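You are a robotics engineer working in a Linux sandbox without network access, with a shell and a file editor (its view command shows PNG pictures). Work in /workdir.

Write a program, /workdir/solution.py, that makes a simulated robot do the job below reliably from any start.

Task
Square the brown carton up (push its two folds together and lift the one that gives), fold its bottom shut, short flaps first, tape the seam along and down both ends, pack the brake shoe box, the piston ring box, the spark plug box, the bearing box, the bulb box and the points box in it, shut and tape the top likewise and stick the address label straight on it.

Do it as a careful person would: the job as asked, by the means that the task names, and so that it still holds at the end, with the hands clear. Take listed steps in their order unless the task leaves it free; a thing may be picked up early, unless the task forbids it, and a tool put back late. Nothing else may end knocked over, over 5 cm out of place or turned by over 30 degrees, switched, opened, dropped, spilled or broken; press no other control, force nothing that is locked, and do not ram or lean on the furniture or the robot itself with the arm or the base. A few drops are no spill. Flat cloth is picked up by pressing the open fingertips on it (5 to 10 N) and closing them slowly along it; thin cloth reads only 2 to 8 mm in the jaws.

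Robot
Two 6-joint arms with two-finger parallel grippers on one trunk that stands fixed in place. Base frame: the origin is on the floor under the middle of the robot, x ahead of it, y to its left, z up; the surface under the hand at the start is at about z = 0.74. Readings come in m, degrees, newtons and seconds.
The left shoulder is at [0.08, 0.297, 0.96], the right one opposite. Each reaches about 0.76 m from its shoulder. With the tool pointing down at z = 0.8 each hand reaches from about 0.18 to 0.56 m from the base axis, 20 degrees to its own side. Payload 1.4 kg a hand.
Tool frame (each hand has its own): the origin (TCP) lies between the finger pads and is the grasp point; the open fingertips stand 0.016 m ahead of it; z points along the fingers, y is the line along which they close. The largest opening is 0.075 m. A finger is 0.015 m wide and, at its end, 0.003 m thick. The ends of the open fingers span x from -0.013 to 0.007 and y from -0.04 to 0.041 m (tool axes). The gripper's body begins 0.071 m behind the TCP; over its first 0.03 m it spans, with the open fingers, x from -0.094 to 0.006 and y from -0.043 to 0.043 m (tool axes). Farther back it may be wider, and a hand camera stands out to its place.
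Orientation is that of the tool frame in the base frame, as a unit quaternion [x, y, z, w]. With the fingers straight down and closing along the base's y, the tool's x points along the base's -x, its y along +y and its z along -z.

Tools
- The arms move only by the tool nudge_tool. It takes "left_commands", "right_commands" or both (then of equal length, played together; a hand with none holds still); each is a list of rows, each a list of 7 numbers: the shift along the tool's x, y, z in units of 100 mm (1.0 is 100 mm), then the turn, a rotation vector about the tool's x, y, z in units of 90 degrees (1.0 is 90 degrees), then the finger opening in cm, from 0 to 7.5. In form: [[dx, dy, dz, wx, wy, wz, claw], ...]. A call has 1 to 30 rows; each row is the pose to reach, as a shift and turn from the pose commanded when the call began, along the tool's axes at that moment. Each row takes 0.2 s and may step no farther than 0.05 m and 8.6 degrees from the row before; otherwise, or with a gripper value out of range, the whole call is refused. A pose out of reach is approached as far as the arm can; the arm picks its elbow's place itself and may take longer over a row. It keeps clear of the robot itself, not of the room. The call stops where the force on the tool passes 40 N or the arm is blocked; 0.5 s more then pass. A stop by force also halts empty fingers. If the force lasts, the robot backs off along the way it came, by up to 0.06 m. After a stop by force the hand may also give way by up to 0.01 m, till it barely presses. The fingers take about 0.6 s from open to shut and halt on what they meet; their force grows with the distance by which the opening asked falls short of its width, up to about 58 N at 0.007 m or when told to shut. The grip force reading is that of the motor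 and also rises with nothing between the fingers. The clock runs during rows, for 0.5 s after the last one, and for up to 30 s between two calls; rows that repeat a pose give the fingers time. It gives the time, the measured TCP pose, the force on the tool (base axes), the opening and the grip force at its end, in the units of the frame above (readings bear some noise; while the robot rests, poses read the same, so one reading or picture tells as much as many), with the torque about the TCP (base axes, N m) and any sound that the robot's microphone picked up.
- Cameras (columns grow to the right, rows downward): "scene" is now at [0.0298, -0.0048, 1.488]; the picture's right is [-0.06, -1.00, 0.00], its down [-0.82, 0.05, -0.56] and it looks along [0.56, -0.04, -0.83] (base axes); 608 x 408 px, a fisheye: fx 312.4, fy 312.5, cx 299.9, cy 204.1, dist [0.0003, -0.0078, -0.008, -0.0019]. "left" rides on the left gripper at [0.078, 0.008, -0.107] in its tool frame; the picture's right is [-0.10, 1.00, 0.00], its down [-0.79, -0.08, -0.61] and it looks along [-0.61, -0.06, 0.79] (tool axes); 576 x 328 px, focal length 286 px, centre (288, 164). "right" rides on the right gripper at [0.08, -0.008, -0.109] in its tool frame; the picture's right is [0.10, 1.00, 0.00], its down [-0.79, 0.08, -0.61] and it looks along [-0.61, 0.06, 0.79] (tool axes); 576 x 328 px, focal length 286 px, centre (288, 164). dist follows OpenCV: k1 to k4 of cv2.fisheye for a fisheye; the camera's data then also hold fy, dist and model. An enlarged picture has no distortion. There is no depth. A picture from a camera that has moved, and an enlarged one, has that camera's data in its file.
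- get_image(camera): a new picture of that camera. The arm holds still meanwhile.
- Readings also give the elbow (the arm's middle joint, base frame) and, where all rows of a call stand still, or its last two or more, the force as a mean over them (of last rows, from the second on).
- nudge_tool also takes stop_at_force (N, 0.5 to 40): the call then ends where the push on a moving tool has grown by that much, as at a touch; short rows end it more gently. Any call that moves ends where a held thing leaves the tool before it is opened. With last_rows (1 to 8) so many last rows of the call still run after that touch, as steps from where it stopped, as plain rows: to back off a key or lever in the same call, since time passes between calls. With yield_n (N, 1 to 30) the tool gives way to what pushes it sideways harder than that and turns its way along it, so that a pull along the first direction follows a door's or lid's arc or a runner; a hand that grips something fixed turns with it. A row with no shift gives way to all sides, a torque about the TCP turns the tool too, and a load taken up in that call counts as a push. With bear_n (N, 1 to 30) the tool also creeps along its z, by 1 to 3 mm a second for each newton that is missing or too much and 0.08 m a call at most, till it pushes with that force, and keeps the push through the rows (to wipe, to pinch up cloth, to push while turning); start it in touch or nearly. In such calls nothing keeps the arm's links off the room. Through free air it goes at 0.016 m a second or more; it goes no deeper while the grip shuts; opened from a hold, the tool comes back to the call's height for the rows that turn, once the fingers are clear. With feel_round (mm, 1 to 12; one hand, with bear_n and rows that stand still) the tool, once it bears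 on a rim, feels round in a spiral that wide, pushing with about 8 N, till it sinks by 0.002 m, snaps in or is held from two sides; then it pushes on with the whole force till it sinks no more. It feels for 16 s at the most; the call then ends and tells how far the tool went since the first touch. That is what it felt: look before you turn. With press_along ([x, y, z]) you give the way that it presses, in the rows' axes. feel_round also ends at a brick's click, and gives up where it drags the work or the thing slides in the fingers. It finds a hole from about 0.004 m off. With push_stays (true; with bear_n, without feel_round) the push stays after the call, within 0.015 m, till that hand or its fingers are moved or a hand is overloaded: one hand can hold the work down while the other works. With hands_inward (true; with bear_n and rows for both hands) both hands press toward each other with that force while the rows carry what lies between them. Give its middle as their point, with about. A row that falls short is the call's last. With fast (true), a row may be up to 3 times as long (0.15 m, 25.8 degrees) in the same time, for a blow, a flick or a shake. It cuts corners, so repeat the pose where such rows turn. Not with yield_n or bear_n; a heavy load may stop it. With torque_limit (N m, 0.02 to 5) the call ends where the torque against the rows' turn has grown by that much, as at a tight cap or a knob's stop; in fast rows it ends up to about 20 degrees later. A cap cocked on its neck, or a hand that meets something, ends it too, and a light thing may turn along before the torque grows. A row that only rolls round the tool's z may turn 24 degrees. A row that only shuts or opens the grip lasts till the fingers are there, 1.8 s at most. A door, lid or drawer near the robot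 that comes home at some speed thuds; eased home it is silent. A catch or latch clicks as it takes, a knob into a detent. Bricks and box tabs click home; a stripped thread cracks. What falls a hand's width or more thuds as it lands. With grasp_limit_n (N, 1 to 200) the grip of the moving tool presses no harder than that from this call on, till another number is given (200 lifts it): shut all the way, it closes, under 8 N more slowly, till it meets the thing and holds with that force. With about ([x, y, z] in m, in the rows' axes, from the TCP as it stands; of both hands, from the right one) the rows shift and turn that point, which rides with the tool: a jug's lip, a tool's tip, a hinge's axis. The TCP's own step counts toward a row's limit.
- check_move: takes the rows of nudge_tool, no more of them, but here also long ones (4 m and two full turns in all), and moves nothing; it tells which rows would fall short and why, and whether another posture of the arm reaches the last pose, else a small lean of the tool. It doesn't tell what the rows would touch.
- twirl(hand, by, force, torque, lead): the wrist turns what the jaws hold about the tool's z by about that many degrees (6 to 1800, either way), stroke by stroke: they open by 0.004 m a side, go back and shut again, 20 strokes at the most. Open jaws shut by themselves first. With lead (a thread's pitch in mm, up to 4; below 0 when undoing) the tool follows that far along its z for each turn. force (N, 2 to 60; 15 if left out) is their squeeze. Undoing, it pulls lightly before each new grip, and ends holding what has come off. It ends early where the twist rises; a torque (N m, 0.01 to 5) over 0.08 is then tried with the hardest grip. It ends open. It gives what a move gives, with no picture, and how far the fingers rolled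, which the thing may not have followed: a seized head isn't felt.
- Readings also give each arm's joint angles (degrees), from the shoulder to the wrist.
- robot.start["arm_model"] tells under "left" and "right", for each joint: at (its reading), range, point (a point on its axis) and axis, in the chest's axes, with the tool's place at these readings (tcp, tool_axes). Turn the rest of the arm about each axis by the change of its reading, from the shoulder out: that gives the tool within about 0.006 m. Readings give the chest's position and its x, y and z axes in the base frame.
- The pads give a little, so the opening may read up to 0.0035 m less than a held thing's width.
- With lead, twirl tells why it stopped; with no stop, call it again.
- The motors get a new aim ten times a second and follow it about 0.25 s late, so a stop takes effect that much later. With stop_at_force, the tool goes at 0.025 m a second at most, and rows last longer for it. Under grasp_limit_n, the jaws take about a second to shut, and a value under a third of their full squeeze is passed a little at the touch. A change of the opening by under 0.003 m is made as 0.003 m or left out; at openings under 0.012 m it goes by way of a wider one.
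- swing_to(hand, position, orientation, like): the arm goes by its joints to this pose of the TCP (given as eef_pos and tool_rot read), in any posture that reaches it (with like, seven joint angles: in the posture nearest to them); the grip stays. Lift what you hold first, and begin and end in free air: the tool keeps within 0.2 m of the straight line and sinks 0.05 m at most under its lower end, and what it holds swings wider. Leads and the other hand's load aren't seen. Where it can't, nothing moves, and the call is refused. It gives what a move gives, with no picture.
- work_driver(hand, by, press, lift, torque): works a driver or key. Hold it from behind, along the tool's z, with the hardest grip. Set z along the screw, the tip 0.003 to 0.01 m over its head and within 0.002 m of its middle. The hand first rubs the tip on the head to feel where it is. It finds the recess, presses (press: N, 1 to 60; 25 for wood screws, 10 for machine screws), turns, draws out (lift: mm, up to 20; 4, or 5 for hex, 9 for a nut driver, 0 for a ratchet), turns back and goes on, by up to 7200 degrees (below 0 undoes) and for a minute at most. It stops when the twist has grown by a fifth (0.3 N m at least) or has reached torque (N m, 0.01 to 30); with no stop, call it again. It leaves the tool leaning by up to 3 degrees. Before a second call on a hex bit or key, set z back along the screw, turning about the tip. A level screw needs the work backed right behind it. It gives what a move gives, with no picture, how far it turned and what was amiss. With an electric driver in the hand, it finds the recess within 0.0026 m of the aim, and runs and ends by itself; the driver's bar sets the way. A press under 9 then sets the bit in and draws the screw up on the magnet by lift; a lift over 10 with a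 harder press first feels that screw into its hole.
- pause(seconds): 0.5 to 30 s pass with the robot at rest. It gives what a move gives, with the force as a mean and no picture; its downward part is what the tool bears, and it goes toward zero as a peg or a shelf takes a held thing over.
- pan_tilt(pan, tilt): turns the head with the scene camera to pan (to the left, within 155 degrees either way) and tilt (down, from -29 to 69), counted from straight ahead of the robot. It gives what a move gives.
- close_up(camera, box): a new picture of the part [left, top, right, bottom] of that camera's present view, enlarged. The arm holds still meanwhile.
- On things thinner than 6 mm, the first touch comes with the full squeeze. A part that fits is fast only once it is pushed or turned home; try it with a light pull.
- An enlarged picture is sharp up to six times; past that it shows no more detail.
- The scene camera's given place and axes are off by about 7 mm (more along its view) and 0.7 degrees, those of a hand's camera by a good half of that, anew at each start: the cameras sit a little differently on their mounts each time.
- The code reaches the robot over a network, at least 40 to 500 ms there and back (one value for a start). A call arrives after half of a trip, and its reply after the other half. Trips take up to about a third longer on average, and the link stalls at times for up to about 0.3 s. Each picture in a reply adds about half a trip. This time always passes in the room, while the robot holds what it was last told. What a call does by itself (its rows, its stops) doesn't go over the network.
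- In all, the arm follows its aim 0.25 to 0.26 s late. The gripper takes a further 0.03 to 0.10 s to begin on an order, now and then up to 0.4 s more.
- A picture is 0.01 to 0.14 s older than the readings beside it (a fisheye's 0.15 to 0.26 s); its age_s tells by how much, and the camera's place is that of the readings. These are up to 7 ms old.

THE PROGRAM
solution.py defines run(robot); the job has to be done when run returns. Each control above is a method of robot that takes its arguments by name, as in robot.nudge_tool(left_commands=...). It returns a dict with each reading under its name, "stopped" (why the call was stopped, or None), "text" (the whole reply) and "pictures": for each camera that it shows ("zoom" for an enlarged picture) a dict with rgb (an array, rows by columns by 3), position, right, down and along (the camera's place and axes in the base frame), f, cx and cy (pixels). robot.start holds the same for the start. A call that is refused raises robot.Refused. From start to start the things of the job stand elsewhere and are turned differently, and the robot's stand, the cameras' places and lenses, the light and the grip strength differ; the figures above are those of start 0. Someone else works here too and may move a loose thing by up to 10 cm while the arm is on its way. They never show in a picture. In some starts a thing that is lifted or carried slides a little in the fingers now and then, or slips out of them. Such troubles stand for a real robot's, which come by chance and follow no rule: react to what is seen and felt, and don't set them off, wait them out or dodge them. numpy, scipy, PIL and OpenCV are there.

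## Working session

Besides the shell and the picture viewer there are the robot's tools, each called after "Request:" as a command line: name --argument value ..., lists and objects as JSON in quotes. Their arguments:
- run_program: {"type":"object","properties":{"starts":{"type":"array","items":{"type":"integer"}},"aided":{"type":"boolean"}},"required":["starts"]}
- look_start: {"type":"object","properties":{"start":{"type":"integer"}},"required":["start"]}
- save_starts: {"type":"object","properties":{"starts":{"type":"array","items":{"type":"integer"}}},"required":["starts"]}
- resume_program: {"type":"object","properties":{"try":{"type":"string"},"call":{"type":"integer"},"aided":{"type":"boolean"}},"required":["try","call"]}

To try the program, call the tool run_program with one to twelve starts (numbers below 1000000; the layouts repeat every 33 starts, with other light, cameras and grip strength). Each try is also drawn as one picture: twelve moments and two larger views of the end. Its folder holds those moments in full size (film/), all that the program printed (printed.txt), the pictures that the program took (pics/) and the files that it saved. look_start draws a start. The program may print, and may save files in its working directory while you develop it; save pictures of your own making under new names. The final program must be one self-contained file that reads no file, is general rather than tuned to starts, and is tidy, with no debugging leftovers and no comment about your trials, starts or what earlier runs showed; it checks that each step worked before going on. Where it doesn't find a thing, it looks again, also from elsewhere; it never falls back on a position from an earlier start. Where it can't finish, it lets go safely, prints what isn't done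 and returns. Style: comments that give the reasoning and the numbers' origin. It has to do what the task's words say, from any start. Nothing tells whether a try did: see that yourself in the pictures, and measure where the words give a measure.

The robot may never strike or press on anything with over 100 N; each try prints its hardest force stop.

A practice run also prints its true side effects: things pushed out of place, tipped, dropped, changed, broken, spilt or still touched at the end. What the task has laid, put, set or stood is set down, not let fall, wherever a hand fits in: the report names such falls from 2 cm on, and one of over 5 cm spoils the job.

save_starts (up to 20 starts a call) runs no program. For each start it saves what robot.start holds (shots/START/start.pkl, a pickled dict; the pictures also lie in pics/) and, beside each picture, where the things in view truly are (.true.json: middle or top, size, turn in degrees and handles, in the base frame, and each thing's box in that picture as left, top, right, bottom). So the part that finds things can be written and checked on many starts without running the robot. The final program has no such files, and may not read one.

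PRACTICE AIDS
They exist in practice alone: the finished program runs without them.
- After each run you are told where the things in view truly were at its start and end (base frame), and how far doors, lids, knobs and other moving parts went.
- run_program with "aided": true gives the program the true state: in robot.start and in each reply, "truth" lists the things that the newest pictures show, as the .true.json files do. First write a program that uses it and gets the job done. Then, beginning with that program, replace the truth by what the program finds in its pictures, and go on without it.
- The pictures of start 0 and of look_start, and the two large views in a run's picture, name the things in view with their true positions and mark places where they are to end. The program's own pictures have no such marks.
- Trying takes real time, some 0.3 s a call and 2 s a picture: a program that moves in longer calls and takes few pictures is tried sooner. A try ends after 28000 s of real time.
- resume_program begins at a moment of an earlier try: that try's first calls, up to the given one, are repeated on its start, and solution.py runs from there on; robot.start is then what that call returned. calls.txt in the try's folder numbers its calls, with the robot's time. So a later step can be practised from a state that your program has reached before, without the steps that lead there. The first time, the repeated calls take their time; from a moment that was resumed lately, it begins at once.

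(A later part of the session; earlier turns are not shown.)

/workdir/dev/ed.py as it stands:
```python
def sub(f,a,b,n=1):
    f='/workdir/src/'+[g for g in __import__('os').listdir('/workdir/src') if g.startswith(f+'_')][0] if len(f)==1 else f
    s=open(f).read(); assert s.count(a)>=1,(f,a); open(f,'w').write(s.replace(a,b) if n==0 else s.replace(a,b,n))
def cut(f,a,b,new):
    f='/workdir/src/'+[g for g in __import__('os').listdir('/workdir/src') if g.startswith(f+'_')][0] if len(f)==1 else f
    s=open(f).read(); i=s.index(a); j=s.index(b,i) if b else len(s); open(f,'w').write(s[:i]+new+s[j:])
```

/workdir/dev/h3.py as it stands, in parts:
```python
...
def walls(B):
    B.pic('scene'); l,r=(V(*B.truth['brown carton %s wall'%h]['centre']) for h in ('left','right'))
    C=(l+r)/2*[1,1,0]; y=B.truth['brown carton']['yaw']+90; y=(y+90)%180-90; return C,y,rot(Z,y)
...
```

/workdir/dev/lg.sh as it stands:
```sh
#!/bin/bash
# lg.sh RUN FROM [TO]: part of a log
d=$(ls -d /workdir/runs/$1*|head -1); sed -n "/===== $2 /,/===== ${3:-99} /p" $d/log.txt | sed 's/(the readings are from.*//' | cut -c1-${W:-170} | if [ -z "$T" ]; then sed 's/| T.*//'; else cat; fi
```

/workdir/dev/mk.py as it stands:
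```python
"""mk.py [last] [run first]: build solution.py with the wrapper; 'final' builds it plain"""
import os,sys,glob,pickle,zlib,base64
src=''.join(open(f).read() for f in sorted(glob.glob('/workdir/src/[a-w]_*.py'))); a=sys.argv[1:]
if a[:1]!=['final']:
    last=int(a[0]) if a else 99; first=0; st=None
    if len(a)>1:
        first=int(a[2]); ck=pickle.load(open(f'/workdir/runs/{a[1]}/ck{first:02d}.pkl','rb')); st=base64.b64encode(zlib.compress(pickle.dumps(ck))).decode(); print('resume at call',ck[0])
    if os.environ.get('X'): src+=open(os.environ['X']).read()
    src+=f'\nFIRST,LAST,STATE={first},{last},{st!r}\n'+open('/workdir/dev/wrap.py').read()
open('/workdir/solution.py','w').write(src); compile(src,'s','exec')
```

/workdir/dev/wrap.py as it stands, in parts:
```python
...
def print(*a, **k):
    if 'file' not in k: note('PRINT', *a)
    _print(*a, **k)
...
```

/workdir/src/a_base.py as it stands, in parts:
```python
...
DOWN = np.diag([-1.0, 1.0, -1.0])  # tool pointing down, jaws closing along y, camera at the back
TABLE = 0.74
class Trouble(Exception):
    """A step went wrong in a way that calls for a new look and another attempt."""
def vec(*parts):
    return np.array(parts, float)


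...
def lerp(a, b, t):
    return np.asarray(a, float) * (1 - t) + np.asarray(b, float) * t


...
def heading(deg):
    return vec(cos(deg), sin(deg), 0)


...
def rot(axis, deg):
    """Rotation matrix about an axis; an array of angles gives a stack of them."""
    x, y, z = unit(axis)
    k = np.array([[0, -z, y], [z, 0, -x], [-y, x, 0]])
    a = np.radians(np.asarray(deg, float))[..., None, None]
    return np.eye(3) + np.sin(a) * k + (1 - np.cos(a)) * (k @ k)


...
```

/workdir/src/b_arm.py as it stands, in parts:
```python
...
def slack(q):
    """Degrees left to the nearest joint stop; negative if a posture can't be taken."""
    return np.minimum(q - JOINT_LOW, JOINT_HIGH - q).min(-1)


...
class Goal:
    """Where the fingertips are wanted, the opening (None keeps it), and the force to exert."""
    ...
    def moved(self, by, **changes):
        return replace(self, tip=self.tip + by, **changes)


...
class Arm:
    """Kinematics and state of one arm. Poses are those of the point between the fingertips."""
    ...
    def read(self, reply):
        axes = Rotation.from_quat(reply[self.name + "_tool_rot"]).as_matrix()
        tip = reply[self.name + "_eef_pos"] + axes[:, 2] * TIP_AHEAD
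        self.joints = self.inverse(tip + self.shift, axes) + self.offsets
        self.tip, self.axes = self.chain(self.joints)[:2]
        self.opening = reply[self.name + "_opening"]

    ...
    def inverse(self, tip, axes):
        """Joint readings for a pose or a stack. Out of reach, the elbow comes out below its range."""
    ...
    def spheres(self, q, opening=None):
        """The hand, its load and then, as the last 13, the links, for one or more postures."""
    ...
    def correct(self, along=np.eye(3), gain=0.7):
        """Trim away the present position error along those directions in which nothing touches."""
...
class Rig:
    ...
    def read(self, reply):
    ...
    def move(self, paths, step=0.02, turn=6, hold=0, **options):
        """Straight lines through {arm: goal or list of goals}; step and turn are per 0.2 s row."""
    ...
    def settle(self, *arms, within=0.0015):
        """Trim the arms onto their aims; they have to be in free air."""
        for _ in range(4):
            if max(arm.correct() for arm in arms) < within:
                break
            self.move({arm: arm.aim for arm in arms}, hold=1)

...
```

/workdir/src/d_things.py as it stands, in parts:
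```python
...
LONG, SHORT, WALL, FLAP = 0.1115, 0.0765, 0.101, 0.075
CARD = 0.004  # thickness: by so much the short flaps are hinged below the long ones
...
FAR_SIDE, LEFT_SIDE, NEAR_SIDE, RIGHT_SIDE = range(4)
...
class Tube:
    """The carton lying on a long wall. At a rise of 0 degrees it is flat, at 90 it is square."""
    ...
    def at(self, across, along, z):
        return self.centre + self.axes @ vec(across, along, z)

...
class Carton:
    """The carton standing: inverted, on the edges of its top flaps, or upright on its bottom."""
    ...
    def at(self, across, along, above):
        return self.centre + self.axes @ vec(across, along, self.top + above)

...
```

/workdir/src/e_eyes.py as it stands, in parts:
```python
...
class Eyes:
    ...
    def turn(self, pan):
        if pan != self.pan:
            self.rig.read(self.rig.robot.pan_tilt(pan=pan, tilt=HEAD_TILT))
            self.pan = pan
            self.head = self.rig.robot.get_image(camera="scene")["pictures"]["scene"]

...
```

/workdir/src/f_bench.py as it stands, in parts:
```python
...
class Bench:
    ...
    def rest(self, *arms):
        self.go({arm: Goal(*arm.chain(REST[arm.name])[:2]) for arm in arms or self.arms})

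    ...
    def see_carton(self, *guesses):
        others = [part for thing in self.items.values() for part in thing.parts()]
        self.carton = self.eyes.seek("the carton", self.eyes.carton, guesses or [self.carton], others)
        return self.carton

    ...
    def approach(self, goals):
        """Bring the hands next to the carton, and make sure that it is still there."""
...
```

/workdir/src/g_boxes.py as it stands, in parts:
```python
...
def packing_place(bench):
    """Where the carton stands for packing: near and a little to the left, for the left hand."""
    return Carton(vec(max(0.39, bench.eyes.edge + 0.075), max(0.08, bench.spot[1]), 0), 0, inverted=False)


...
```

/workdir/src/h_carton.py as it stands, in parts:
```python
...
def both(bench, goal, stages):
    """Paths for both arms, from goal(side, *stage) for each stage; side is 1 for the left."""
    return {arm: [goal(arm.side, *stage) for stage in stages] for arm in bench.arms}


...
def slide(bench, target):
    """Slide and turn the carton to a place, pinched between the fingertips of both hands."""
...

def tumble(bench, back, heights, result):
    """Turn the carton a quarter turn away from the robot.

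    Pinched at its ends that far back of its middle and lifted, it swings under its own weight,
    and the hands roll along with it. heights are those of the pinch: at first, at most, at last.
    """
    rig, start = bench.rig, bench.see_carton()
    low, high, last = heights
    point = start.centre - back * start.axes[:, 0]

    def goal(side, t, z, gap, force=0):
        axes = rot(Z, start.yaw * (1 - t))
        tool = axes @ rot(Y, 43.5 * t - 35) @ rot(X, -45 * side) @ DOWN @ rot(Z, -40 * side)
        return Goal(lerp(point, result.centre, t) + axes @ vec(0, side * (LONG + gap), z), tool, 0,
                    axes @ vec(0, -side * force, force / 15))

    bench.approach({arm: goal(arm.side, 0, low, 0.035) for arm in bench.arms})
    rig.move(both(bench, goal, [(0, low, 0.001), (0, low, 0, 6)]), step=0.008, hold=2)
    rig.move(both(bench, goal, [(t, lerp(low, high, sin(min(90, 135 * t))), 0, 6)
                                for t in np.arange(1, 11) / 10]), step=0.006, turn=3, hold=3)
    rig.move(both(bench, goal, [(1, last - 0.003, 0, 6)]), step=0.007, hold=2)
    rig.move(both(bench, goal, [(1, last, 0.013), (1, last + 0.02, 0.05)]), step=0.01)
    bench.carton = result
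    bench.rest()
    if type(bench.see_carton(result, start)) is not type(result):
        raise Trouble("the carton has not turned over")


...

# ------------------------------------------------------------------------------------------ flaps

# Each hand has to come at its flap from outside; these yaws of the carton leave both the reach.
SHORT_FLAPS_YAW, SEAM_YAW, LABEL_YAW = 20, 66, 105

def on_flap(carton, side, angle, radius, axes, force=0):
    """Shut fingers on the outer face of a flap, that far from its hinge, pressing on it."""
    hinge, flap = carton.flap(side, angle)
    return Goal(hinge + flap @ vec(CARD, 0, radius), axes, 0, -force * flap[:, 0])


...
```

```bash
cd /workdir; sed -n '/===== 3/,$p' runs/061_start0/log.txt | cut -c1-230 | head -40; sed -n 150,330p dev/h1.py | grep -n "def " ; grep -n "def " dev/h2.py dev/h3.py
```

```text
294  396.5 ===== 3 test real 194
295  396.5 carton Tube [ 0.44   0.101 -1.5   92.   ] T[0.446 0.103 0.742] y-1 t0 rw=92
297  402.3      l [0.42  0.249 0.817] e[0 2 0] r1 o0.0 r [ 0.412 -0.045  0.818] e[1 0 1] r1 o0.0 | T[0.446 0.103 0.742] y-1 t0 rw=92
298  403.3      l [0.419 0.249 0.816] e[ 0  1 -1] r1 o0.0 r [ 0.411 -0.044  0.818] e[0 1 1] r1 o0.0 | T[0.446 0.103 0.742] y-1 t0 rw=92
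299  403.3 carton Tube [ 0.441  0.101 -1.5   92.   ] T[0.446 0.103 0.742] y-1 t0 rw=92
300  403.3      T[0.446 0.103 0.742] y-1 t0 rw=92 left wall=91.7 right wall=91.7 back wall=88.3
301  405.6      l [0.42  0.217 0.812] e[ 2  3 -5] r1 o0.0 r [ 0.408 -0.018  0.81 ] e[-5 -7 -7] r1 o0.0 | T[0.446 0.103 0.742] y-1 t0 rw=87
302  405.6     0 T[0.446 0.103 0.742] y-1 t0 rw=87 left wall=86.8 right wall=86.8 back wall=93.2
303  406.9      l [0.42  0.217 0.813] e[ 2  3 -4] r1 F1 o0.0 r [ 0.408 -0.017  0.81 ] e[-4 -6 -7] r2 F1 o0.0 | T[0.446 0.103 0.742] y-1 t0 rw=87
304  406.9     1 T[0.446 0.103 0.742] y-1 t0 rw=87 left wall=86.7 right wall=86.7 back wall=93.3
305  408.2      l [0.42  0.217 0.813] e[ 2  3 -4] r1 F2 o0.0 r [ 0.408 -0.017  0.809] e[-4 -6 -8] r2 F2 o0.0 | T[0.446 0.104 0.742] y-2 t0 rw=86
306  408.2     2 T[0.446 0.104 0.742] y-2 t0 rw=86 left wall=85.6 right wall=85.6 back wall=94.4
307  409.5      l [0.42  0.216 0.813] e[ 2  2 -4] r1 F3 o0.0 r [ 0.408 -0.017  0.809] e[-4 -6 -8] r2 F3 o0.0 | T[0.447 0.108 0.742] y-2 t0 rw=81
308  409.5     3 T[0.447 0.108 0.742] y-2 t0 rw=81 left wall=81.3 right wall=81.3 back wall=98.7
309  410.9      l [0.419 0.215 0.814] e[ 1  1 -3] r1 F4 o0.0 r [ 0.407 -0.017  0.809] e[-5 -6 -8] r2 F4 o0.0 | T[0.447 0.113 0.742] y-2 t0 rw=77
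310  410.9     4 T[0.447 0.113 0.742] y-2 t0 rw=77 right wall=76.9 left wall=76.9 back wall=103.1
311  412.2      l [0.418 0.21  0.815] e[ 0 -4 -2] r1 F5 o0.0 r [ 0.407 -0.016  0.808] e[-6 -5 -9] r1 F5 o0.0 | T[0.448 0.125 0.744] y-2 t1 rw=64
312  412.2     5 T[0.448 0.125 0.744] y-2 t1 rw=64 right wall=64.4 left wall=64.4 back wall=115.6
313  413.5      l [0.418 0.21  0.815] e[-1 -4 -2] r0 F6 o0.0 r [ 0.407 -0.016  0.808] e[-6 -5 -9] r1 F6 o0.0 | T[0.448 0.125 0.744] y-2 t1 rw=64
314  413.5     6 T[0.448 0.125 0.744] y-2 t1 rw=64 right wall=64.4 left wall=64.4 back wall=115.6
315  414.8      l [0.417 0.21  0.815] e[-1 -4 -2] r0 F8 o0.0 r [ 0.406 -0.015  0.809] e[-6 -4 -8] r1 F8 o0.0 | T[0.447 0.125 0.744] y-2 t1 rw=64
316  414.8     8 T[0.447 0.125 0.744] y-2 t1 rw=64 right wall=64.4 left wall=64.4 back wall=115.6
317  417.3      l [0.416 0.238 0.815] e[-3 -5 -2] r1 o0.0 r [ 0.408 -0.037  0.808] e[-4  3 -9] r1 o0.0 | T[0.446 0.126 0.742] y-3 t0 rw=67
318  417.3     free T[0.446 0.126 0.742] y-3 t0 rw=67 right wall=67.1 left wall=67.1 back wall=112.9
318  417.3 PRINT Done.
318  417.3 END real 234
dev/h2.py:1:def run(robot):
dev/h2.py:16:    def z(tag):
dev/h3.py:2:def boxof(B,n):
dev/h3.py:4:def walls(B):
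dev/h3.py:7:def grasps(h,box,obs):
dev/h3.py:19:def via(B,h,p,R,g,z=.97):
dev/h3.py:24:def transfer(B,n,spot,obs):
dev/h3.py:29:    def at(y): T=rot(Z,y); return V(spot[0],spot[1],box[0][2])+T@(p-box[0]),T@R
dev/h3.py:33:def eased(h,P,R):
dev/h3.py:39:def pack(B,n,C,R0,u,lean,zb,bp=10,beta=4,w=-.043,depth=.012,inset=.016):
dev/h3.py:41:    def cand(k):
dev/h3.py:48:    def at(z):
dev/h3.py:56:def labR(az,tau,psi=0): return rot(Z,az)@rot(Y,tau)@rot(Z,psi)@frame(X,y=Z)
dev/h3.py:57:def lab(B,tag):
```

View /workdir/runs/061_start0/film.png

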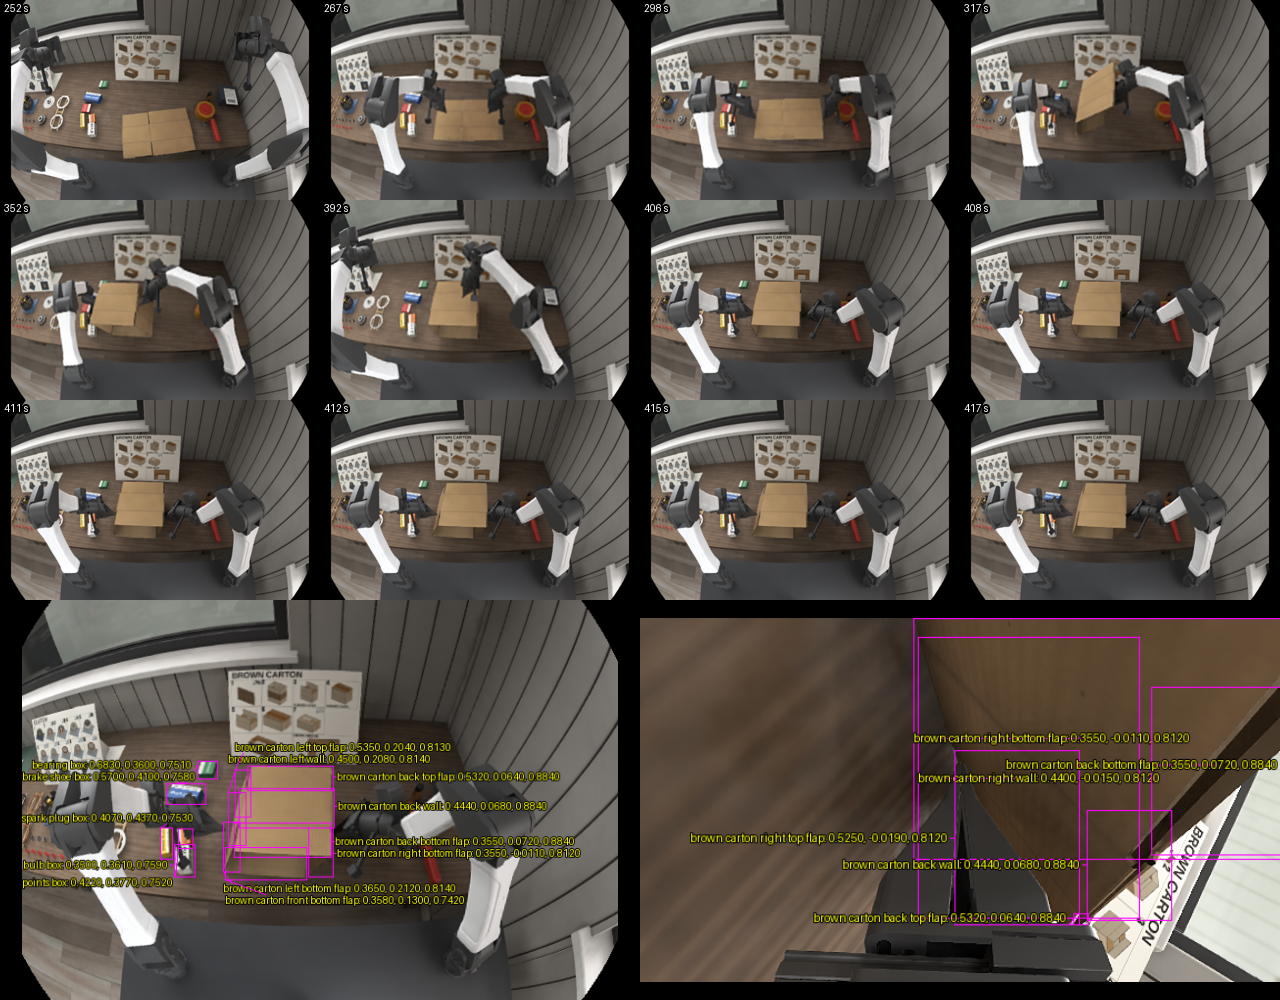

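```bash
cd /workdir/dev; cat dry.py; cat base.py; cat lay.py
```

```text
exec(open('base.py').read())
from lay import layout
import traceback
STIFFNESS=STIFFNESS*1e6
def quat(R): return Rotation.from_matrix(R).as_quat()
class Robot:
    class Refused(Exception): pass
    def __init__(s):
        s.P={'left':(vec(.2994,.2535,.9553),DOWN,.075),'right':(vec(.272,-.022,.956),DOWN,.075)}; s.t=0; s.calls=0; s.pics=0; s.start=s.reply(); s.hook=None
    def reply(s):
        r=dict(stopped=None,text='',t=s.t)
        for h,(p,R,o) in s.P.items(): r[h+'_eef_pos']=p; r[h+'_tool_rot']=quat(R); r[h+'_opening']=o
        return r
    def pause(s,seconds): s.t+=seconds; return s.reply()
    def nudge_tool(s,left_commands=None,right_commands=None,**k):
        C={h:np.array(c) for h,c in(('left',left_commands),('right',right_commands)) if c}; P0=dict(s.P); s.calls+=1
        for i in range(len(next(iter(C.values())))):
            for h,c in C.items():
                p,R,_=P0[h]; n=(p+R@c[i,:3]*.1,R@turned(c[i,3:6]*90),c[i,6]/100)
                assert norm(n[0]-s.P[h][0])<.05 and norm(turn_between(n[1],s.P[h][1]))<8.6,(h,i,norm(n[0]-s.P[h][0]))
                s.P[h]=n[:2]+(max(n[2],W.get(h,0)),)
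            s.t+=.2; s.hook(C)
        s.t+=.7; return s.reply()
W={}; LASTN=[0]
class FakeEyes:
    def __init__(s,rig): s.head={'position':vec(.03,0,1.488)}; s.edge,s.wall=EDGE,WALLY; s.card=lying((EDGE+.6,WALLY+.55),0,vec(.1,.2,.17))
    def seek(s,what,f,*a): robot.pics+=1; return f(*a)
    def balance(s): return True
    def room(s): return True
    def carton(s,g,o=()): return g[0] if bench.carton else TUBE
    def gun(s,near): return bench.items.get(GUN,GUN0)
    def held_gun(s,a,h): return h
    def label(s,near,h,size=0): return LABEL0
    def boxes(s,names,c): return {n:BX[n] for n in names}
    def box(s,n,g,c): robot.pics+=1; return g
    def clutter(s,k): return [lying((EDGE+.22,WALLY+1.08+.1),0,vec(.18,.1,.025))]
    def fingertip(s,arm):
        robot.pics+=1
        class V:
            def remount(s,m): pass
            def project(s,t): return vec(0,0)
            def scale(s,t): return 1
        return V(),vec(0,0)
Eyes=FakeEyes
_lift,_lg,_sv,_cal,_pd,_tb,_tu=Bench.lift,Bench.let_go,Arm.solve,calibrate,Bench.put_down,take_box,turn_box
def lift(b,arm,load,f): LASTN[0]=load.name; W[arm.name]=load.width-.002; _lift(b,arm,load,f)
def let_go(b,arm,o): W.pop(arm.name,0); _lg(b,arm,o)
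def put_down(b,arm,t): NOTE.append('>%.2f,%.2f'%tuple(t.centre[:2])); _pd(b,arm,t)
Bench.lift,Bench.let_go,Bench.put_down=lift,let_go,put_down
def calibrate(b):
    if not os.environ.get('C'): return
    _cal(b)
    for a in b.arms: a.calibrate(np.zeros(6),np.zeros(3))
def take_box(b,arm,name,g): NOTE.append('%s:%s(%d,%d%s)'%(arm.name[0],name[:3],g.tilt,g.inset*1e3,',l%d,s%d'%(g.lean,g.skew) if g.lean or g.skew else '')); _tb(b,arm,name,g)
def turn_box(b,name):
    r=_tu(b,name); NOTE.append(('TURN ' if r else 'STUCK ')+name[:3]); return r
_tt=touch_table
def touch_table(b,a,x):
    r=_tt(b,a,x)
    if not r: NOTE.append('notouch')
    return r
def solve(s,tip,axes):
    q=_sv(s,tip,axes); t,a=s.chain(q)[:2]; l=norm(turn_between(a,axes))
    if l>M.get('lean',(2,))[0]: M['lean']=(round(l),s.name,tip.round(2).tolist(),'miss %.0f'%(norm(t-tip)*1e3))
    return q
Arm.solve=solve
def hook(C):
    S={}
    for a in bench.arms:
        p,R,o=robot.P[a.name]; S[a]=a.spheres(a.inverse(p+R[:,2]*.016,R),round(o,3))
    G={'arms':apart(S[bench.left],S[bench.right]).min()}
    for a in bench.arms:
        if a.name in C:
            for n,t in [('wall',bench.fixtures[0])]+list(zip(('card','clutter'),bench.fixtures[1:]))+[('feeder',bench.feeder)]*bool(bench.feeder)+[(n[:3] if n!=GUN else 'gun',b) for n,t in bench.items.items() for b in t.blocks() if not(a.load and a.load.name==n or W.get(a.name) and n==LASTN[0])]:
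                G[a.name[0]+n]=min(G.get(a.name[0]+n,9),t.gap(S[a]).min())
    for n,g in G.items():
        if g<M.get(n,.004 if n!='arms' else .01): M[n]=round(g,3)
STAND=json.load(open('stands.json'))
quiet=os.environ.get('Q'); last=int(os.environ.get('N',99))
for st in map(int,sys.argv[1:]):
    T=layout(st); EDGE,WALLY=STAND[str(st)]; t=T.get('brown carton')
    if t: TUBE=Tube(vec(*t['centre'][:2],0),t['yaw']+90,0)
    else: TUBE=Tube(vec(EDGE+.18,WALLY+.56,0),0,0)
    t=T.get('red tape gun',dict(centre=[EDGE+.212,WALLY+.225],yaw=5)); GUN0=Gun(vec(*t['centre'][:2],Gun.HEIGHT),rot(Z,t['yaw']))
    t=T.get('address label',dict(centre=[EDGE+.29,WALLY+.1,.815],yaw=-90)); LABEL0=Block(vec(*t['centre']),rot(Z,t['yaw']+90),LABEL_HALF)
    BX={n:lying(T[n]['centre'],T[n]['yaw'],BOXES[n][1]/2) for n in BOXES}
    robot=Robot(); robot.hook=hook; bench=Bench(robot); W.clear(); print('== start',st,EDGE,WALLY)
    for k,(what,step) in enumerate(STEPS[:last]):
        if os.environ.get('B') and k>1:
            if k!=9: continue
            bench.carton=packing_place(bench)
        M={}; NOTE=[]; t0=time.time()
        try: step(bench)
        except Trouble as e: print('  ',what,'TROUBLE',e,NOTE); break
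        if step in(make_room,pack): M={k:v for k,v in M.items() if k=='lean' or v<-.001}
        if step is not make_room: M={k:v for k,v in M.items() if not (step in(tape,return_gun) and k=='rgun' and v>-.006)}
        if not quiet or M or NOTE: print('  ',what,'t=%d calls=%d pics=%d cpu %.0f'%(robot.t,robot.calls,robot.pics,time.time()-t0) if not quiet else '',{k:(v if k=='lean' else float(v)) for k,v in M.items()},*NOTE)
import glob,pickle,sys,time,json,os
SRC=[f for f in sorted(glob.glob('/workdir/src/[a-w]_*.py'))]
exec(compile(''.join(open(f).read() for f in SRC),'SRC','exec'))
np.set_printoptions(precision=3,suppress=True,linewidth=200)
def loadpic(f):
    d=json.load(open(f[:-4]+'.json')); d={k:(np.array(v) if isinstance(v,list) else v) for k,v in d.items()}; d['rgb']=cv2.imread(f)[...,::-1].copy(); return d
def resample(pics,point,size,head):
    """what close_up would give, made from pictures taken from the same place"""
    al=unit(point-head['position']); r=unit(np.cross(head['down'],al)); dn=np.cross(al,r); f=304/np.tan(size/2/norm(point-head['position']))
    u,v=np.meshgrid(np.arange(608)+.5-304,np.arange(608)+.5-304); rays=u[...,None]*r+v[...,None]*dn+f*al; out=np.full((608,608,3),90,np.uint8)
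    for p in sorted(pics,key=lambda p:p['f']):
        x,y,z=(rays@p[k] for k in('right','down','along'))
        if p.get('model')=='fisheye':
            q=np.hypot(x,y); t=np.arctan2(q,z); k=p['dist']; t=t*(1+k[0]*t**2+k[1]*t**4+k[2]*t**6+k[3]*t**8); x,y=x*t/q,y*t/q
        else: x,y=x/z,y/z
        mx,my=(p['cx']-.5+p['f']*x).astype('f4'),(p['cy']-.5+p['f']*y).astype('f4'); H,W=p['rgb'].shape[:2]; ok=(mx>0)&(mx<W-1)&(my>0)&(my<H-1)
        out[ok]=cv2.remap(p['rgb'],mx,my,cv2.INTER_LINEAR)[ok]
    return dict(rgb=out,position=head['position'],right=r,down=dn,along=al,f=f,cx=304,cy=304)
class OffEyes(Eyes):
    def __init__(s,pics,head): s.pics,s.head=pics,head; s.mount,s.cast=np.zeros(6),np.zeros(2); s.views=[]
    def view(s,point,size,shrink=2):
        v=View(resample(s.pics,point,size,s.head),s.mount,s.cast,shrink); s.views.append(v); return v
def overlay(v,parts,size=None):
    im=cv2.resize(v.picture['rgb'],v.shape[::-1],interpolation=cv2.INTER_AREA)[...,::-1].copy()
    im[v.hidden]=im[v.hidden]//2+np.uint8([60,0,0]); cv2.drawContours(im,cv2.findContours(v.draw(parts),0,1)[0],-1,(0,255,0)); return im if size is None else cv2.resize(im,(size,size))
import json,glob,numpy as np
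def layout(s):
    T={}
    for f in sorted(glob.glob(f'/workdir/shots/{s}/pics/*.true.json')):
        d=json.load(open(f)); d=d if isinstance(d,list) else d.get('things',d)
        for t in d: T.setdefault(t['name'],t)
    return T
if __name__=='__main__':
    import pprint
    T=layout(0); 
    for n in T: print(n,{k:v for k,v in T[n].items() if k!='name'})
```

```bash
cd /workdir/dev; cat > k1.py <<'E'
exec(open('base.py').read())
L,R=Arm('left'),Arm('right')
for a in (L,R): a.aim=Goal(0,0,.06)
def test(x,y,b0,lam,rho,turn=90,z0=.818,z1=.866,zm=.9):
    out=[]
    for a in (L,R):
        s=a.side; sl=[];gp=[];tb=[]
        for t in np.linspace(0,1,9):
            z=np.interp(t,(0,.3,.7,1),(z0,zm,zm,z1))
            ax=rot(Y,turn*t-b0)@rot(X,-s*lam)@DOWN@rot(Z,s*rho); tip=vec(x,y+s*LONG,z)
            q=a.inverse(tip,ax); sl.append(slack(q)); S=a.spheres(q,.06)
            gp.append((s*(S[18:,1]-y)-LONG-S[18:,3])[:-13].min()); tb.append((S[:,2]-S[:,3]).min()-TABLE)
        out.append((min(sl),min(gp),min(tb)))
    return np.min(out,0)
for rho in (-90,90):
  for lam in (30,35,40,45,50,55):
    print(rho,lam,*['%d:%s'%(b0,'%3d/%3d/%3d'%tuple(np.min([test(x,y,b0,lam,rho) for x in (.41,.45) for y in (0,.08)],0)*(1,1e3,1e3))) for b0 in (35,45,55,65,75,85,95)])
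E
python k1.py
```

```text
-90 30 35:-91/-22/ 56 45:-55/-19/ 51 55:-19/-18/ 43 65: -3/-18/ 36 75:-23/-18/ 30 85:-41/-18/ 24 95:-55/-18/ 13
-90 35 35:-76/ -7/ 51 45:-37/ -4/ 44 55:-16/ -4/ 37 65: -2/ -4/ 32 75:-21/ -4/ 27 85:-37/ -4/ 23 95:-52/ -4/ 13
-90 40 35:-60/  7/ 43 45:-30/  9/ 36 55:-14/  9/ 31 65: -1/  9/ 27 75:-19/  9/ 24 85:-34/  9/ 22 95:-48/  9/ 14
-90 45 35:-46/ 21/ 34 45:-26/ 21/ 29 55:-12/ 21/ 25 65:  0/ 21/ 23 75:-16/ 21/ 21 85:-31/ 21/ 21 95:-44/ 21/ 15
-90 50 35:-36/ 23/ 26 45:-23/ 23/ 22 55:-11/ 23/ 19 65:  0/ 23/ 19 75:-13/ 23/ 18 85:-27/ 23/ 20 95:-40/ 23/ 15
-90 55 35:-32/ 26/ 18 45:-20/ 26/ 15 55: -9/ 26/ 14 65:  0/ 26/ 14 75:-10/ 26/ 16 85:-24/ 26/ 19 95:-37/ 26/ 16
90 30 35:-149/-45/ 56 45:-109/-45/ 52 55:-78/-45/ 49 65:-25/-45/ 46 75:-36/-45/ 41 85:-55/-45/ 28 95:-66/-45/ 10
90 35 35:-132/-35/ 56 45:-93/-35/ 52 55:-60/-35/ 48 65: -9/-35/ 46 75:-36/-35/ 40 85:-55/-35/ 27 95:-66/-35/ 10
90 40 35:-114/-25/ 55 45:-92/-25/ 51 55:-41/-25/ 48 65: -8/-25/ 46 75:-34/-25/ 39 85:-53/-25/ 27 95:-65/-25/ 11
90 45 35:-96/-15/ 55 45:-73/-15/ 51 55:-28/-15/ 48 65: -7/-15/ 46 75:-31/-15/ 37 85:-51/-15/ 26 95:-63/-15/ 11
90 50 35:-91/ -6/ 55 45:-65/ -5/ 51 55:-24/ -5/ 48 65: -8/ -5/ 46 75:-28/ -5/ 36 85:-47/ -5/ 26 95:-60/ -5/ 11
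90 55 35:-92/  1/ 55 45:-56/  4/ 51 55:-22/  5/ 48 65: -8/  5/ 45 75:-27/  5/ 34 85:-43/  5/ 25 95:-57/  5/ 11
```

```bash
cd /workdir/dev; cat > k2.py <<'E'
exec(open('k1.py').read().split('for rho in')[0])
for x,y in ((.41,0),(.45,0),(.45,.08),(.49,.08),(.41,.1)):
  for a in (L,R):
    s=a.side
    print(x,y,a.name,*[a.inverse(vec(x,y+s*LONG,z),rot(Y,-b)@rot(X,-s*45)@DOWN@rot(Z,-90*s)).round().astype(int) for b,z in ((70,.818),(60,.818),(20,.9),(-20,.866),(-30,.866))])
E
python k2.py
```

```text
0.41 0 left [  6  52 151 -94  51  93] [  6  43 151 -76  50  94] [  5  15 127  14  47  97] [ 4 40 95 60 44 96] [ 4 47 86 73 43 95]
0.41 0 right [  6  52 151 -94  51  93] [  6  43 151 -76  50  94] [  5  15 127  14  47  97] [ 4 40 95 60 44 96] [ 4 47 86 73 43 95]
0.45 0 left [  5  51 142 -84  50  92] [  5  44 141 -67  50  93] [  5  22 116  17  47  96] [ 4 48 81 67 44 95] [ 4 56 69 81 43 95]
0.45 0 right [  5  51 142 -84  50  92] [  5  44 141 -67  50  93] [  5  22 116  17  47  96] [ 4 48 81 67 44 95] [ 4 56 69 81 43 95]
0.45 0.08 left [-10  49 141 -76  36  84] [-10  42 140 -55  37  82] [ -8  25 111  32  43  79] [-7 52 75 79 48 81] [-7 59 64 92 49 82]
0.45 0.08 right [ 20  52 138 -84  64  97] [ 20  46 137 -70  63 101] [ 17  24 116   7  53 110] [ 14  48  81  56  42 110] [ 14  55  69  71  40 109]
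0.49 0.08 left [ -9  50 132 -68  37  85] [ -8  45 130 -49  38  83] [ -7  32 100  35  43  80] [-6 62 55 88 47 82] [ -6  73  36 106  48  83]
0.49 0.08 right [ 18  53 129 -76  62  97] [ 17  48 128 -62  61 100] [ 15  31 104  13  52 108] [ 13  57  63  66  42 109] [ 13  67  45  84  40 107]
0.41 0.1 left [-15  48 149 -78  31  80] [-15  39 147 -55  33  76] [-13  20 119  35  42  72] [-11  45  88  76  49  77] [-10  51  80  87  51  79]
0.41 0.1 right [ 26  52 144 -91  70  99] [ 26  45 144 -77  68 104] [ 22  18 125   1  56 115] [ 19  40  95  45  42 117] [ 18  46  86  59  39 115]
```

```bash
cd /workdir/dev; cat > k3.py <<'E'
exec(open('k1.py').read().split('for rho in')[0])
print('end of tumble')
for x,y in ((.41,.03),(.41,.08),(.455,.03),(.39,.03)):
 for yaw in (-10,0,10,20):
  print(x,y,yaw,*[(a.name,a.inverse(vec(x,y,.866)+rot(Z,yaw)@vec(0,a.side*LONG,0),rot(Z,yaw)@rot(Y,26)@rot(X,-a.side*45)@DOWN@rot(Z,-90*a.side)).round().astype(int)) for a in (L,R)])
print('short flaps')
for x,y in ((.41,.03),(.41,.08),(.455,.03),(.39,.03)):
 for inv in (True,False):
  o=[]
  for yaw in (-10,0,10,20,30):
    c=Carton(vec(x,y,0),yaw,inv); m=[]
    for a in (L,R):
        side=a.side; sl=[]
        for angle in (-25,0,30,60,100,130,154):
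            lean = np.interp(angle, (0, 60, 100, 150), (55, 38, 18, 2)); tilt = np.interp(angle, (0, 100), (-10, 8) if side > 0 else (25, 14))
            axes = c.axes @ rot(Y, -tilt) @ rot(X, -side * lean) @ DOWN
            p=on_flap(c, LEFT_SIDE if side > 0 else RIGHT_SIDE, angle, 0.054, axes, 0).moved(c.axes@vec(-.022,0,0)); sl.append(slack(a.inverse(p.tip,p.axes)))
        m.append(int(min(sl)))
    o.append((yaw,m))
  print(x,y,inv,o)
E
python k3.py
```

```text
end of tumble
0.41 0.03 -10 ('left', array([ 1, 58, 66, 89, 49, 80])) ('right', array([  9,  32, 110,  43,  40, 117]))
0.41 0.03 0 ('left', array([ 0, 45, 89, 72, 45, 90])) ('right', array([  8,  44,  90,  64,  42, 101]))
0.41 0.03 10 ('left', array([ -1,  34, 108,  55,  42, 102])) ('right', array([ 9, 57, 67, 83, 45, 89]))
0.41 0.03 20 ('left', array([  0,  23, 125,  36,  40, 119])) ('right', array([ 10,  81,  21, 113,  50,  79]))
0.41 0.08 -10 ('left', array([-5, 59, 63, 95, 53, 73])) ('right', array([ 17,  32, 111,  34,  40, 130]))
0.41 0.08 0 ('left', array([-7, 48, 85, 80, 49, 81])) ('right', array([ 15,  43,  90,  56,  40, 112]))
0.41 0.08 10 ('left', array([ -9,  37, 104,  65,  45,  91])) ('right', array([15, 57, 65, 79, 43, 97]))
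0.41 0.08 20 ('left', array([-10,  26, 120,  49,  41, 104])) ('right', array([ 16,  84,   6, 120,  47,  85]))
0.455 0.03 -10 ('left', array([  1,  74,  34, 105,  49,  80])) ('right', array([  8,  40,  96,  51,  40, 116]))
0.455 0.03 0 ('left', array([ 0, 55, 70, 81, 45, 90])) ('right', array([  8,  53,  73,  73,  42, 100]))
0.455 0.03 10 ('left', array([ -1,  42,  93,  62,  42, 103])) ('right', array([  8,  73,  35, 100,  46,  88]))
0.455 0.03 20 ('left', array([  0,  30, 113,  41,  40, 119])) ('right', array([ 10,  84, -46, 176,  50,  78]))
0.39 0.03 -10 ('left', array([ 1, 53, 75, 85, 49, 80])) ('right', array([ 10,  28, 116,  40,  40, 118]))
0.39 0.03 0 ('left', array([ 0, 41, 96, 69, 45, 90])) ('right', array([  9,  40,  97,  60,  42, 102]))
0.39 0.03 10 ('left', array([ -1,  31, 113,  53,  42, 102])) ('right', array([ 9, 52, 76, 79, 45, 89]))
0.39 0.03 20 ('left', array([  0,  19, 130,  35,  40, 119])) ('right', array([11, 68, 46, 99, 49, 79]))
short flaps
0.41 0.03 True [(-10, [-11, 36]), (0, [8, 34]), (10, [28, 29]), (20, [31, 22]), (30, [33, -7])]
0.41 0.03 False [(-10, [2, 31]), (0, [23, 34]), (10, [30, 29]), (20, [31, 27]), (30, [25, 9])]
0.41 0.08 True [(-10, [-20, 31]), (0, [-1, 32]), (10, [15, 32]), (20, [30, 28]), (30, [32, 3])]
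0.41 0.08 False [(-10, [-6, 32]), (0, [12, 39]), (10, [30, 32]), (20, [30, 28]), (30, [30, 19])]
0.455 0.03 True [(-10, [-37, 32]), (0, [2, 33]), (10, [24, 29]), (20, [30, 12]), (30, [30, -59])]
0.455 0.03 False [(-10, [-10, 41]), (0, [16, 34]), (10, [30, 29]), (20, [31, 27]), (30, [35, -24])]
0.39 0.03 True [(-10, [-7, 37]), (0, [11, 34]), (10, [29, 29]), (20, [31, 25]), (30, [31, 0])]
0.39 0.03 False [(-10, [6, 26]), (0, [25, 34]), (10, [30, 29]), (20, [31, 27]), (30, [21, 15])]
```

```bash
cd /workdir/dev; cat > /tmp/e.py <<'E'
from ed import *
cut('h','def tumble(bench','# ------------------------------------------------------------------------------------------ flaps','''def middle(carton):
    """The point halfway between the middles of the two short walls."""
    return carton.at(0, 0, TABLE + SHORT + CARD / 2 if isinstance(carton, Tube) else -WALL / 2)


def tumble(bench, result):
    """Lift the carton by its short walls, turn it a quarter turn away from the robot, set it down.

    Between two single fingertips an open carton would fold up again. So the left hand is open:
    its two fingertips keep their wall upright and turn it, and the right hand only pushes.
    """
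    rig, start = bench.rig, bench.see_carton()
    heights = middle(start)[2] - TABLE, middle(result)[2] - TABLE

    def goal(side, t, gap, force=0, lift=0.0):
        axes = rot(Z, lerp(start.yaw, result.yaw, t))
        centre = lerp(start.centre, result.centre, t) + Z * (TABLE + lift + heading(90 * t)[:2] @ heights)
        # Held high and near, the hands stay above the boxes, and its weight helps the turn.
        tip = centre + axes @ rot(Y, 90 * t) @ vec(-0.016, side * (LONG + gap), 0.012)
        tilt, roll, jaws = (62 - 90 * t, -90, 0.06) if side > 0 else (35 - 45 * t, 40, 0)
        return Goal(tip, axes @ rot(Y, -tilt) @ rot(X, -44 * side) @ DOWN @ rot(Z, roll), jaws,
                    axes @ vec(0, -side * force, force / 10))

    bench.approach({arm: goal(arm.side, 0, 0.03) for arm in bench.arms})
    rig.move(both(bench, goal, [(0, 0.012)]), step=0.008)
    rig.settle(*bench.arms, within=0.002)
    rig.move(both(bench, goal, [(0, 0.003), (0, 0.003, 5)]), step=0.008, hold=2)
    rig.move(both(bench, goal, [(t, 0.003, 5, 0.018) for t in np.linspace(0, 1, 10)]),
             step=0.008, turn=3.5, hold=1)
    for arm in bench.arms:
        arm.correct([X, Z])
    rig.move(both(bench, goal, [(1, 0.003, 5, -0.004)]), step=0.006, hold=2)
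    rig.move(both(bench, goal, [(1, 0.003), (1, 0.045, 0, 0.01)]), step=0.012)
    bench.carton = result
    bench.rest()
    if type(bench.see_carton(result, start)) is not type(result):
        raise Trouble("the carton has not turned over")


def stand_on_top(bench):
    """From lying to standing on the edges of its top flaps."""
    if isinstance(bench.see_carton(), Tube):
        tumble(bench, Carton(bench.spot, SHORT_FLAPS_YAW, inverted=True))


def lay_down(bench):
    carton = bench.see_carton()
    if isinstance(carton, Carton):
        slide(bench, replace(carton, centre=bench.spot + 0.02 * X, yaw=0))
        tumble(bench, Tube(bench.spot + 0.02 * X, 0, 90, taped=True))


def stand_upright(bench):
    if isinstance(bench.see_carton(), Tube):
        tumble(bench, packing_place(bench))


''')
sub('h','SHORT_FLAPS_YAW, SEAM_YAW, LABEL_YAW = 20, 66, 105','SHORT_FLAPS_YAW, SEAM_YAW, LABEL_YAW = 10, 66, 105')
E
PYTHONPATH=. python /tmp/e.py; python mk.py 7 061_start0 3
```

```text
resume at call 294
```

Request:
resume_program --try "061_start0" --call 294 --aided true

```text
start 0: the program ran to its end; ended at 487 s after 52 calls; force stops 0; side effects: pk carton back is still touched; picture: runs/062_start0/film.png
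truly, at the start (base frame, m): brown carton middle [0.344, 0.078, 0.742], turned -83.0 degrees; brake shoe box middle [0.569, 0.407, 0.758], turned 79.0 degrees; brown carton inside top [0.299, 0.073, 0.818], turned -83.0 degrees; piston ring box middle [0.601, 0.225, 0.749], turned -52.0 degrees; spark plug box middle [0.479, 0.257, 0.753], turned 71.0 degrees; bearing box middle [0.683, 0.36, 0.751], turned 177.0 degrees; bulb box middle [0.35, 0.361, 0.759], turned -169.0 degrees; points box middle [0.346, 0.254, 0.752], turned 110.0 degrees; address label middle [0.535, -0.438, 0.815], turned -96.0 degrees; brown carton back bottom flap middle [0.273, -0.081, 0.751], turned to 0.0 degrees (shut 90.0, open 0.0); brown carton back wall middle [0.361, -0.071, 0.751], turned to 178.0 degrees (shut 90.0, open 0.0); brown carton front bottom flap middle [0.255, 0.068, 0.742], turned to 0.0 degrees (shut 90.0, open 0.0); brown carton left bottom flap middle [0.255, 0.103, 0.748], turned to 0.0 degrees (shut 90.0, open 0.0); brown carton left wall middle [0.339, 0.113, 0.748], turned to 2.0 degrees (shut 90.0, open 0.0); brown carton back top flap middle [0.449, -0.06, 0.751], turned to 0.0 degrees (shut 90.0, open 0.0); brown carton left top flap middle [0.424, 0.123, 0.748], turned to 0.0 degrees (shut 90.0, open 0.0)
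truly, at the end (base frame, m): brown carton middle [0.354, 0.296, 0.756], turned -93.0 degrees; brake shoe box middle [0.57, 0.41, 0.758], turned 79.0 degrees; brown carton inside top [0.309, 0.288, 0.832], turned -93.0 degrees; piston ring box middle [0.496, 0.437, 0.749], turned 0.0 degrees; spark plug box middle [0.406, 0.455, 0.753], turned -6.0 degrees; bearing box middle [0.683, 0.36, 0.751], turned 177.0 degrees; bulb box middle [0.336, 0.427, 0.759], turned 177.0 degrees; address label middle [0.535, -0.438, 0.815], turned -96.0 degrees; brown carton back wall middle [0.347, 0.16, 0.824], turned to 147.2 degrees (shut 90.0, open 0.0); brown carton right wall middle [0.345, 0.118, 0.774], turned to 32.8 degrees (shut 90.0, open 0.0); brown carton back top flap middle [0.436, 0.155, 0.824], turned to 0.1 degrees (shut 90.0, open 0.0); brown carton left wall middle [0.357, 0.338, 0.806], turned to 32.8 degrees (shut 90.0, open 0.0); brown carton back bottom flap middle [0.259, 0.165, 0.824], turned to 0.1 degrees (shut 90.0, open 0.0); brown carton right bottom flap middle [0.26, 0.123, 0.774], turned to -0.1 degrees (shut 90.0, open 0.0); brown carton left bottom flap middle [0.272, 0.342, 0.806], turned to 0.0 degrees (shut 90.0, open 0.0); brown carton left top flap middle [0.441, 0.333, 0.806], turned to 0.6 degrees (shut 90.0, open 0.0)
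truly, parts that move: brown carton back bottom flap turns from 90 (shut) to 0 (open) degrees: 0 at the start, 0 to 0.1 on the way, 0.1 at the end; brown carton back wall turns from 90 (shut) to 0 (open) degrees: 178 at the start, 45 to 178 on the way, 147.2 at the end; brown carton front bottom flap turns from 90 (shut) to 0 (open) degrees: 0 at the start, 0 to 0 on the way, 0 at the end; brown carton left bottom flap turns from 90 (shut) to 0 (open) degrees: 0 at the start, 0 to 0 on the way, 0 at the end; brown carton left wall turns from 90 (shut) to 0 (open) degrees: 2 at the start, 2 to 135 on the way, 32.8 at the end; brown carton back top flap turns from 90 (shut) to 0 (open) degrees: 0 at the start, 0 to 0.1 on the way, 0.1 at the end; brown carton left top flap turns from 90 (shut) to 0 (open) degrees: 0 at the start, 0 to 0.7 on the way, 0.6 at the end; brown carton front top flap turns from 90 (shut) to 0 (open) degrees: 0 at the start, 0 to 0.1 on the way, 0 at the end
the carton has not turned over; trying again
the carton has moved; trying again
the carton has moved; trying again
Stopped: the carton has moved. Not done: standing it on its top, folding the short bottom flaps, folding the long bottom flaps, taping the bottom, laying the carton down, standing it upright, packing the boxes, folding the short top flaps, folding the long top flaps, taping the top, sticking on the label, putting the tape gun back
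calls 346 t 487.1 real 295
```

```bash
cd /workdir; T=1 W=220 dev/lg.sh 062 3 | head -24
```

```text
296  397.7 ===== 3 standing it on its top real 179
297  397.7 carton Tube [ 0.44   0.101 -1.75  92.   ] T[0.446 0.103 0.742] y-1 t0 
297  397.7 > tumble
298  397.7 carton Tube [ 0.441  0.101 -1.5   92.   ] T[0.446 0.103 0.742] y-1 t0 
300  404.1      l [0.428 0.242 0.83 ] e[0 0 0] r1 o60.5 r [ 0.422 -0.041  0.831] e[ 1 -1  1] r1 o0.0 | T[0.446 0.103 0.742] y-1 t0 rw=92
301  404.1 carton Tube [ 0.44   0.101 -1.5   92.   ] T[0.446 0.103 0.742] y-1 t0 rw=92
302  405.4      l [0.426 0.226 0.832] e[-2  1  2] r1 o60.5 r [ 0.415 -0.023  0.827] e[-6 -1 -3] r0 o0.0 | T[0.446 0.103 0.742] y-1 t0 rw=92
303  406.4      l [0.427 0.225 0.831] e[-1  0  0] r0 o60.5 r [ 0.422 -0.021  0.832] e[1 1 1] r1 o0.0 | T[0.446 0.103 0.742] y-1 t0 rw=92
304  408.2      l [0.43  0.219 0.834] e[2 3 3] r2 F5 o60.5 r [ 0.423 -0.016  0.831] e[ 2 -2  0] r1 F5 o0.0 | T[0.445 0.101 0.742] y-1 t0 rw=90
306  415.9      l [0.404 0.132 0.912] e[  2 -13  11] r4 F5 o60.1 r [ 0.435 -0.061  0.911] e[-7 20 11] r3 F5 o0.0 | T[0.429 0.123 0.742] y4 t0 rw=72
307  417.7      l [0.407 0.125 0.898] e[  5 -19  19] r7 F5 o60.1 r [ 0.442 -0.06   0.887] e[ 1 21  9] r3 F5 o0.0 | T[0.429 0.132 0.742] y4 t0 rw=59
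308  419.5      l [0.392 0.181 0.884] e[-2 -5 -8] r1 o60.5 r [ 0.454 -0.117  0.887] e[ 5  5 -6] r1 o0.0 | T[0.423 0.162 0.742] y5 t0 rw=54
311  427.9 carton Tube [ 0.418  0.163  4.75  60.   ] T[0.423 0.162 0.742] y5 t0 rw=54
311  427.9 PRINT the carton has not turned over; trying again
312  430.8      l [0.474 0.415 1.149] e[ 0 -1  1] r0 o60.5 r [ 0.499 -0.299  1.14 ] e[ 0  0 -1] r0 o0.0 | T[0.423 0.162 0.742] y5 t0 rw=54
314  432.8 ===== 3 standing it on its top real 222
315  432.8 carton Tube [ 0.418  0.164  4.5   60.   ] T[0.423 0.162 0.742] y5 t0 rw=54
315  432.8 > tumble
316  432.8 carton Tube [ 0.418  0.164  4.5   60.   ] T[0.423 0.162 0.742] y5 t0 rw=54
318  439.2      l [0.398 0.311 0.835] e[7 8 4] r6 o60.1 r [0.423 0.011 0.83 ] e[ 10 -10  -1] r4 o0.0 | T[0.382 0.249 0.754] y2 t6 rw=39
319  440.2      l [0.396 0.31  0.833] e[4 6 3] r7 o60.1 r [0.423 0.01  0.825] e[ 10 -11  -5] r6 o0.0 | T[0.381 0.249 0.754] y3 t6 rw=37
320  441.2      l [0.394 0.308 0.832] e[3 5 1] r8 o60.1 r [0.424 0.009 0.821] e[ 11 -12 -10] r8 o0.0 | T[0.38  0.25  0.754] y3 t6 rw=35
321  442.2      l [0.393 0.308 0.832] e[2 4 1] r8 o60.1 r [0.423 0.009 0.82 ] e[ 10 -12 -10] r8 o0.0 | T[0.379 0.25  0.754] y3 t6 rw=34
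322  442.2 carton Tube [ 0.379  0.247  1.5   32.   ] T[0.379 0.25  0.754] y3 t6 rw=34
```

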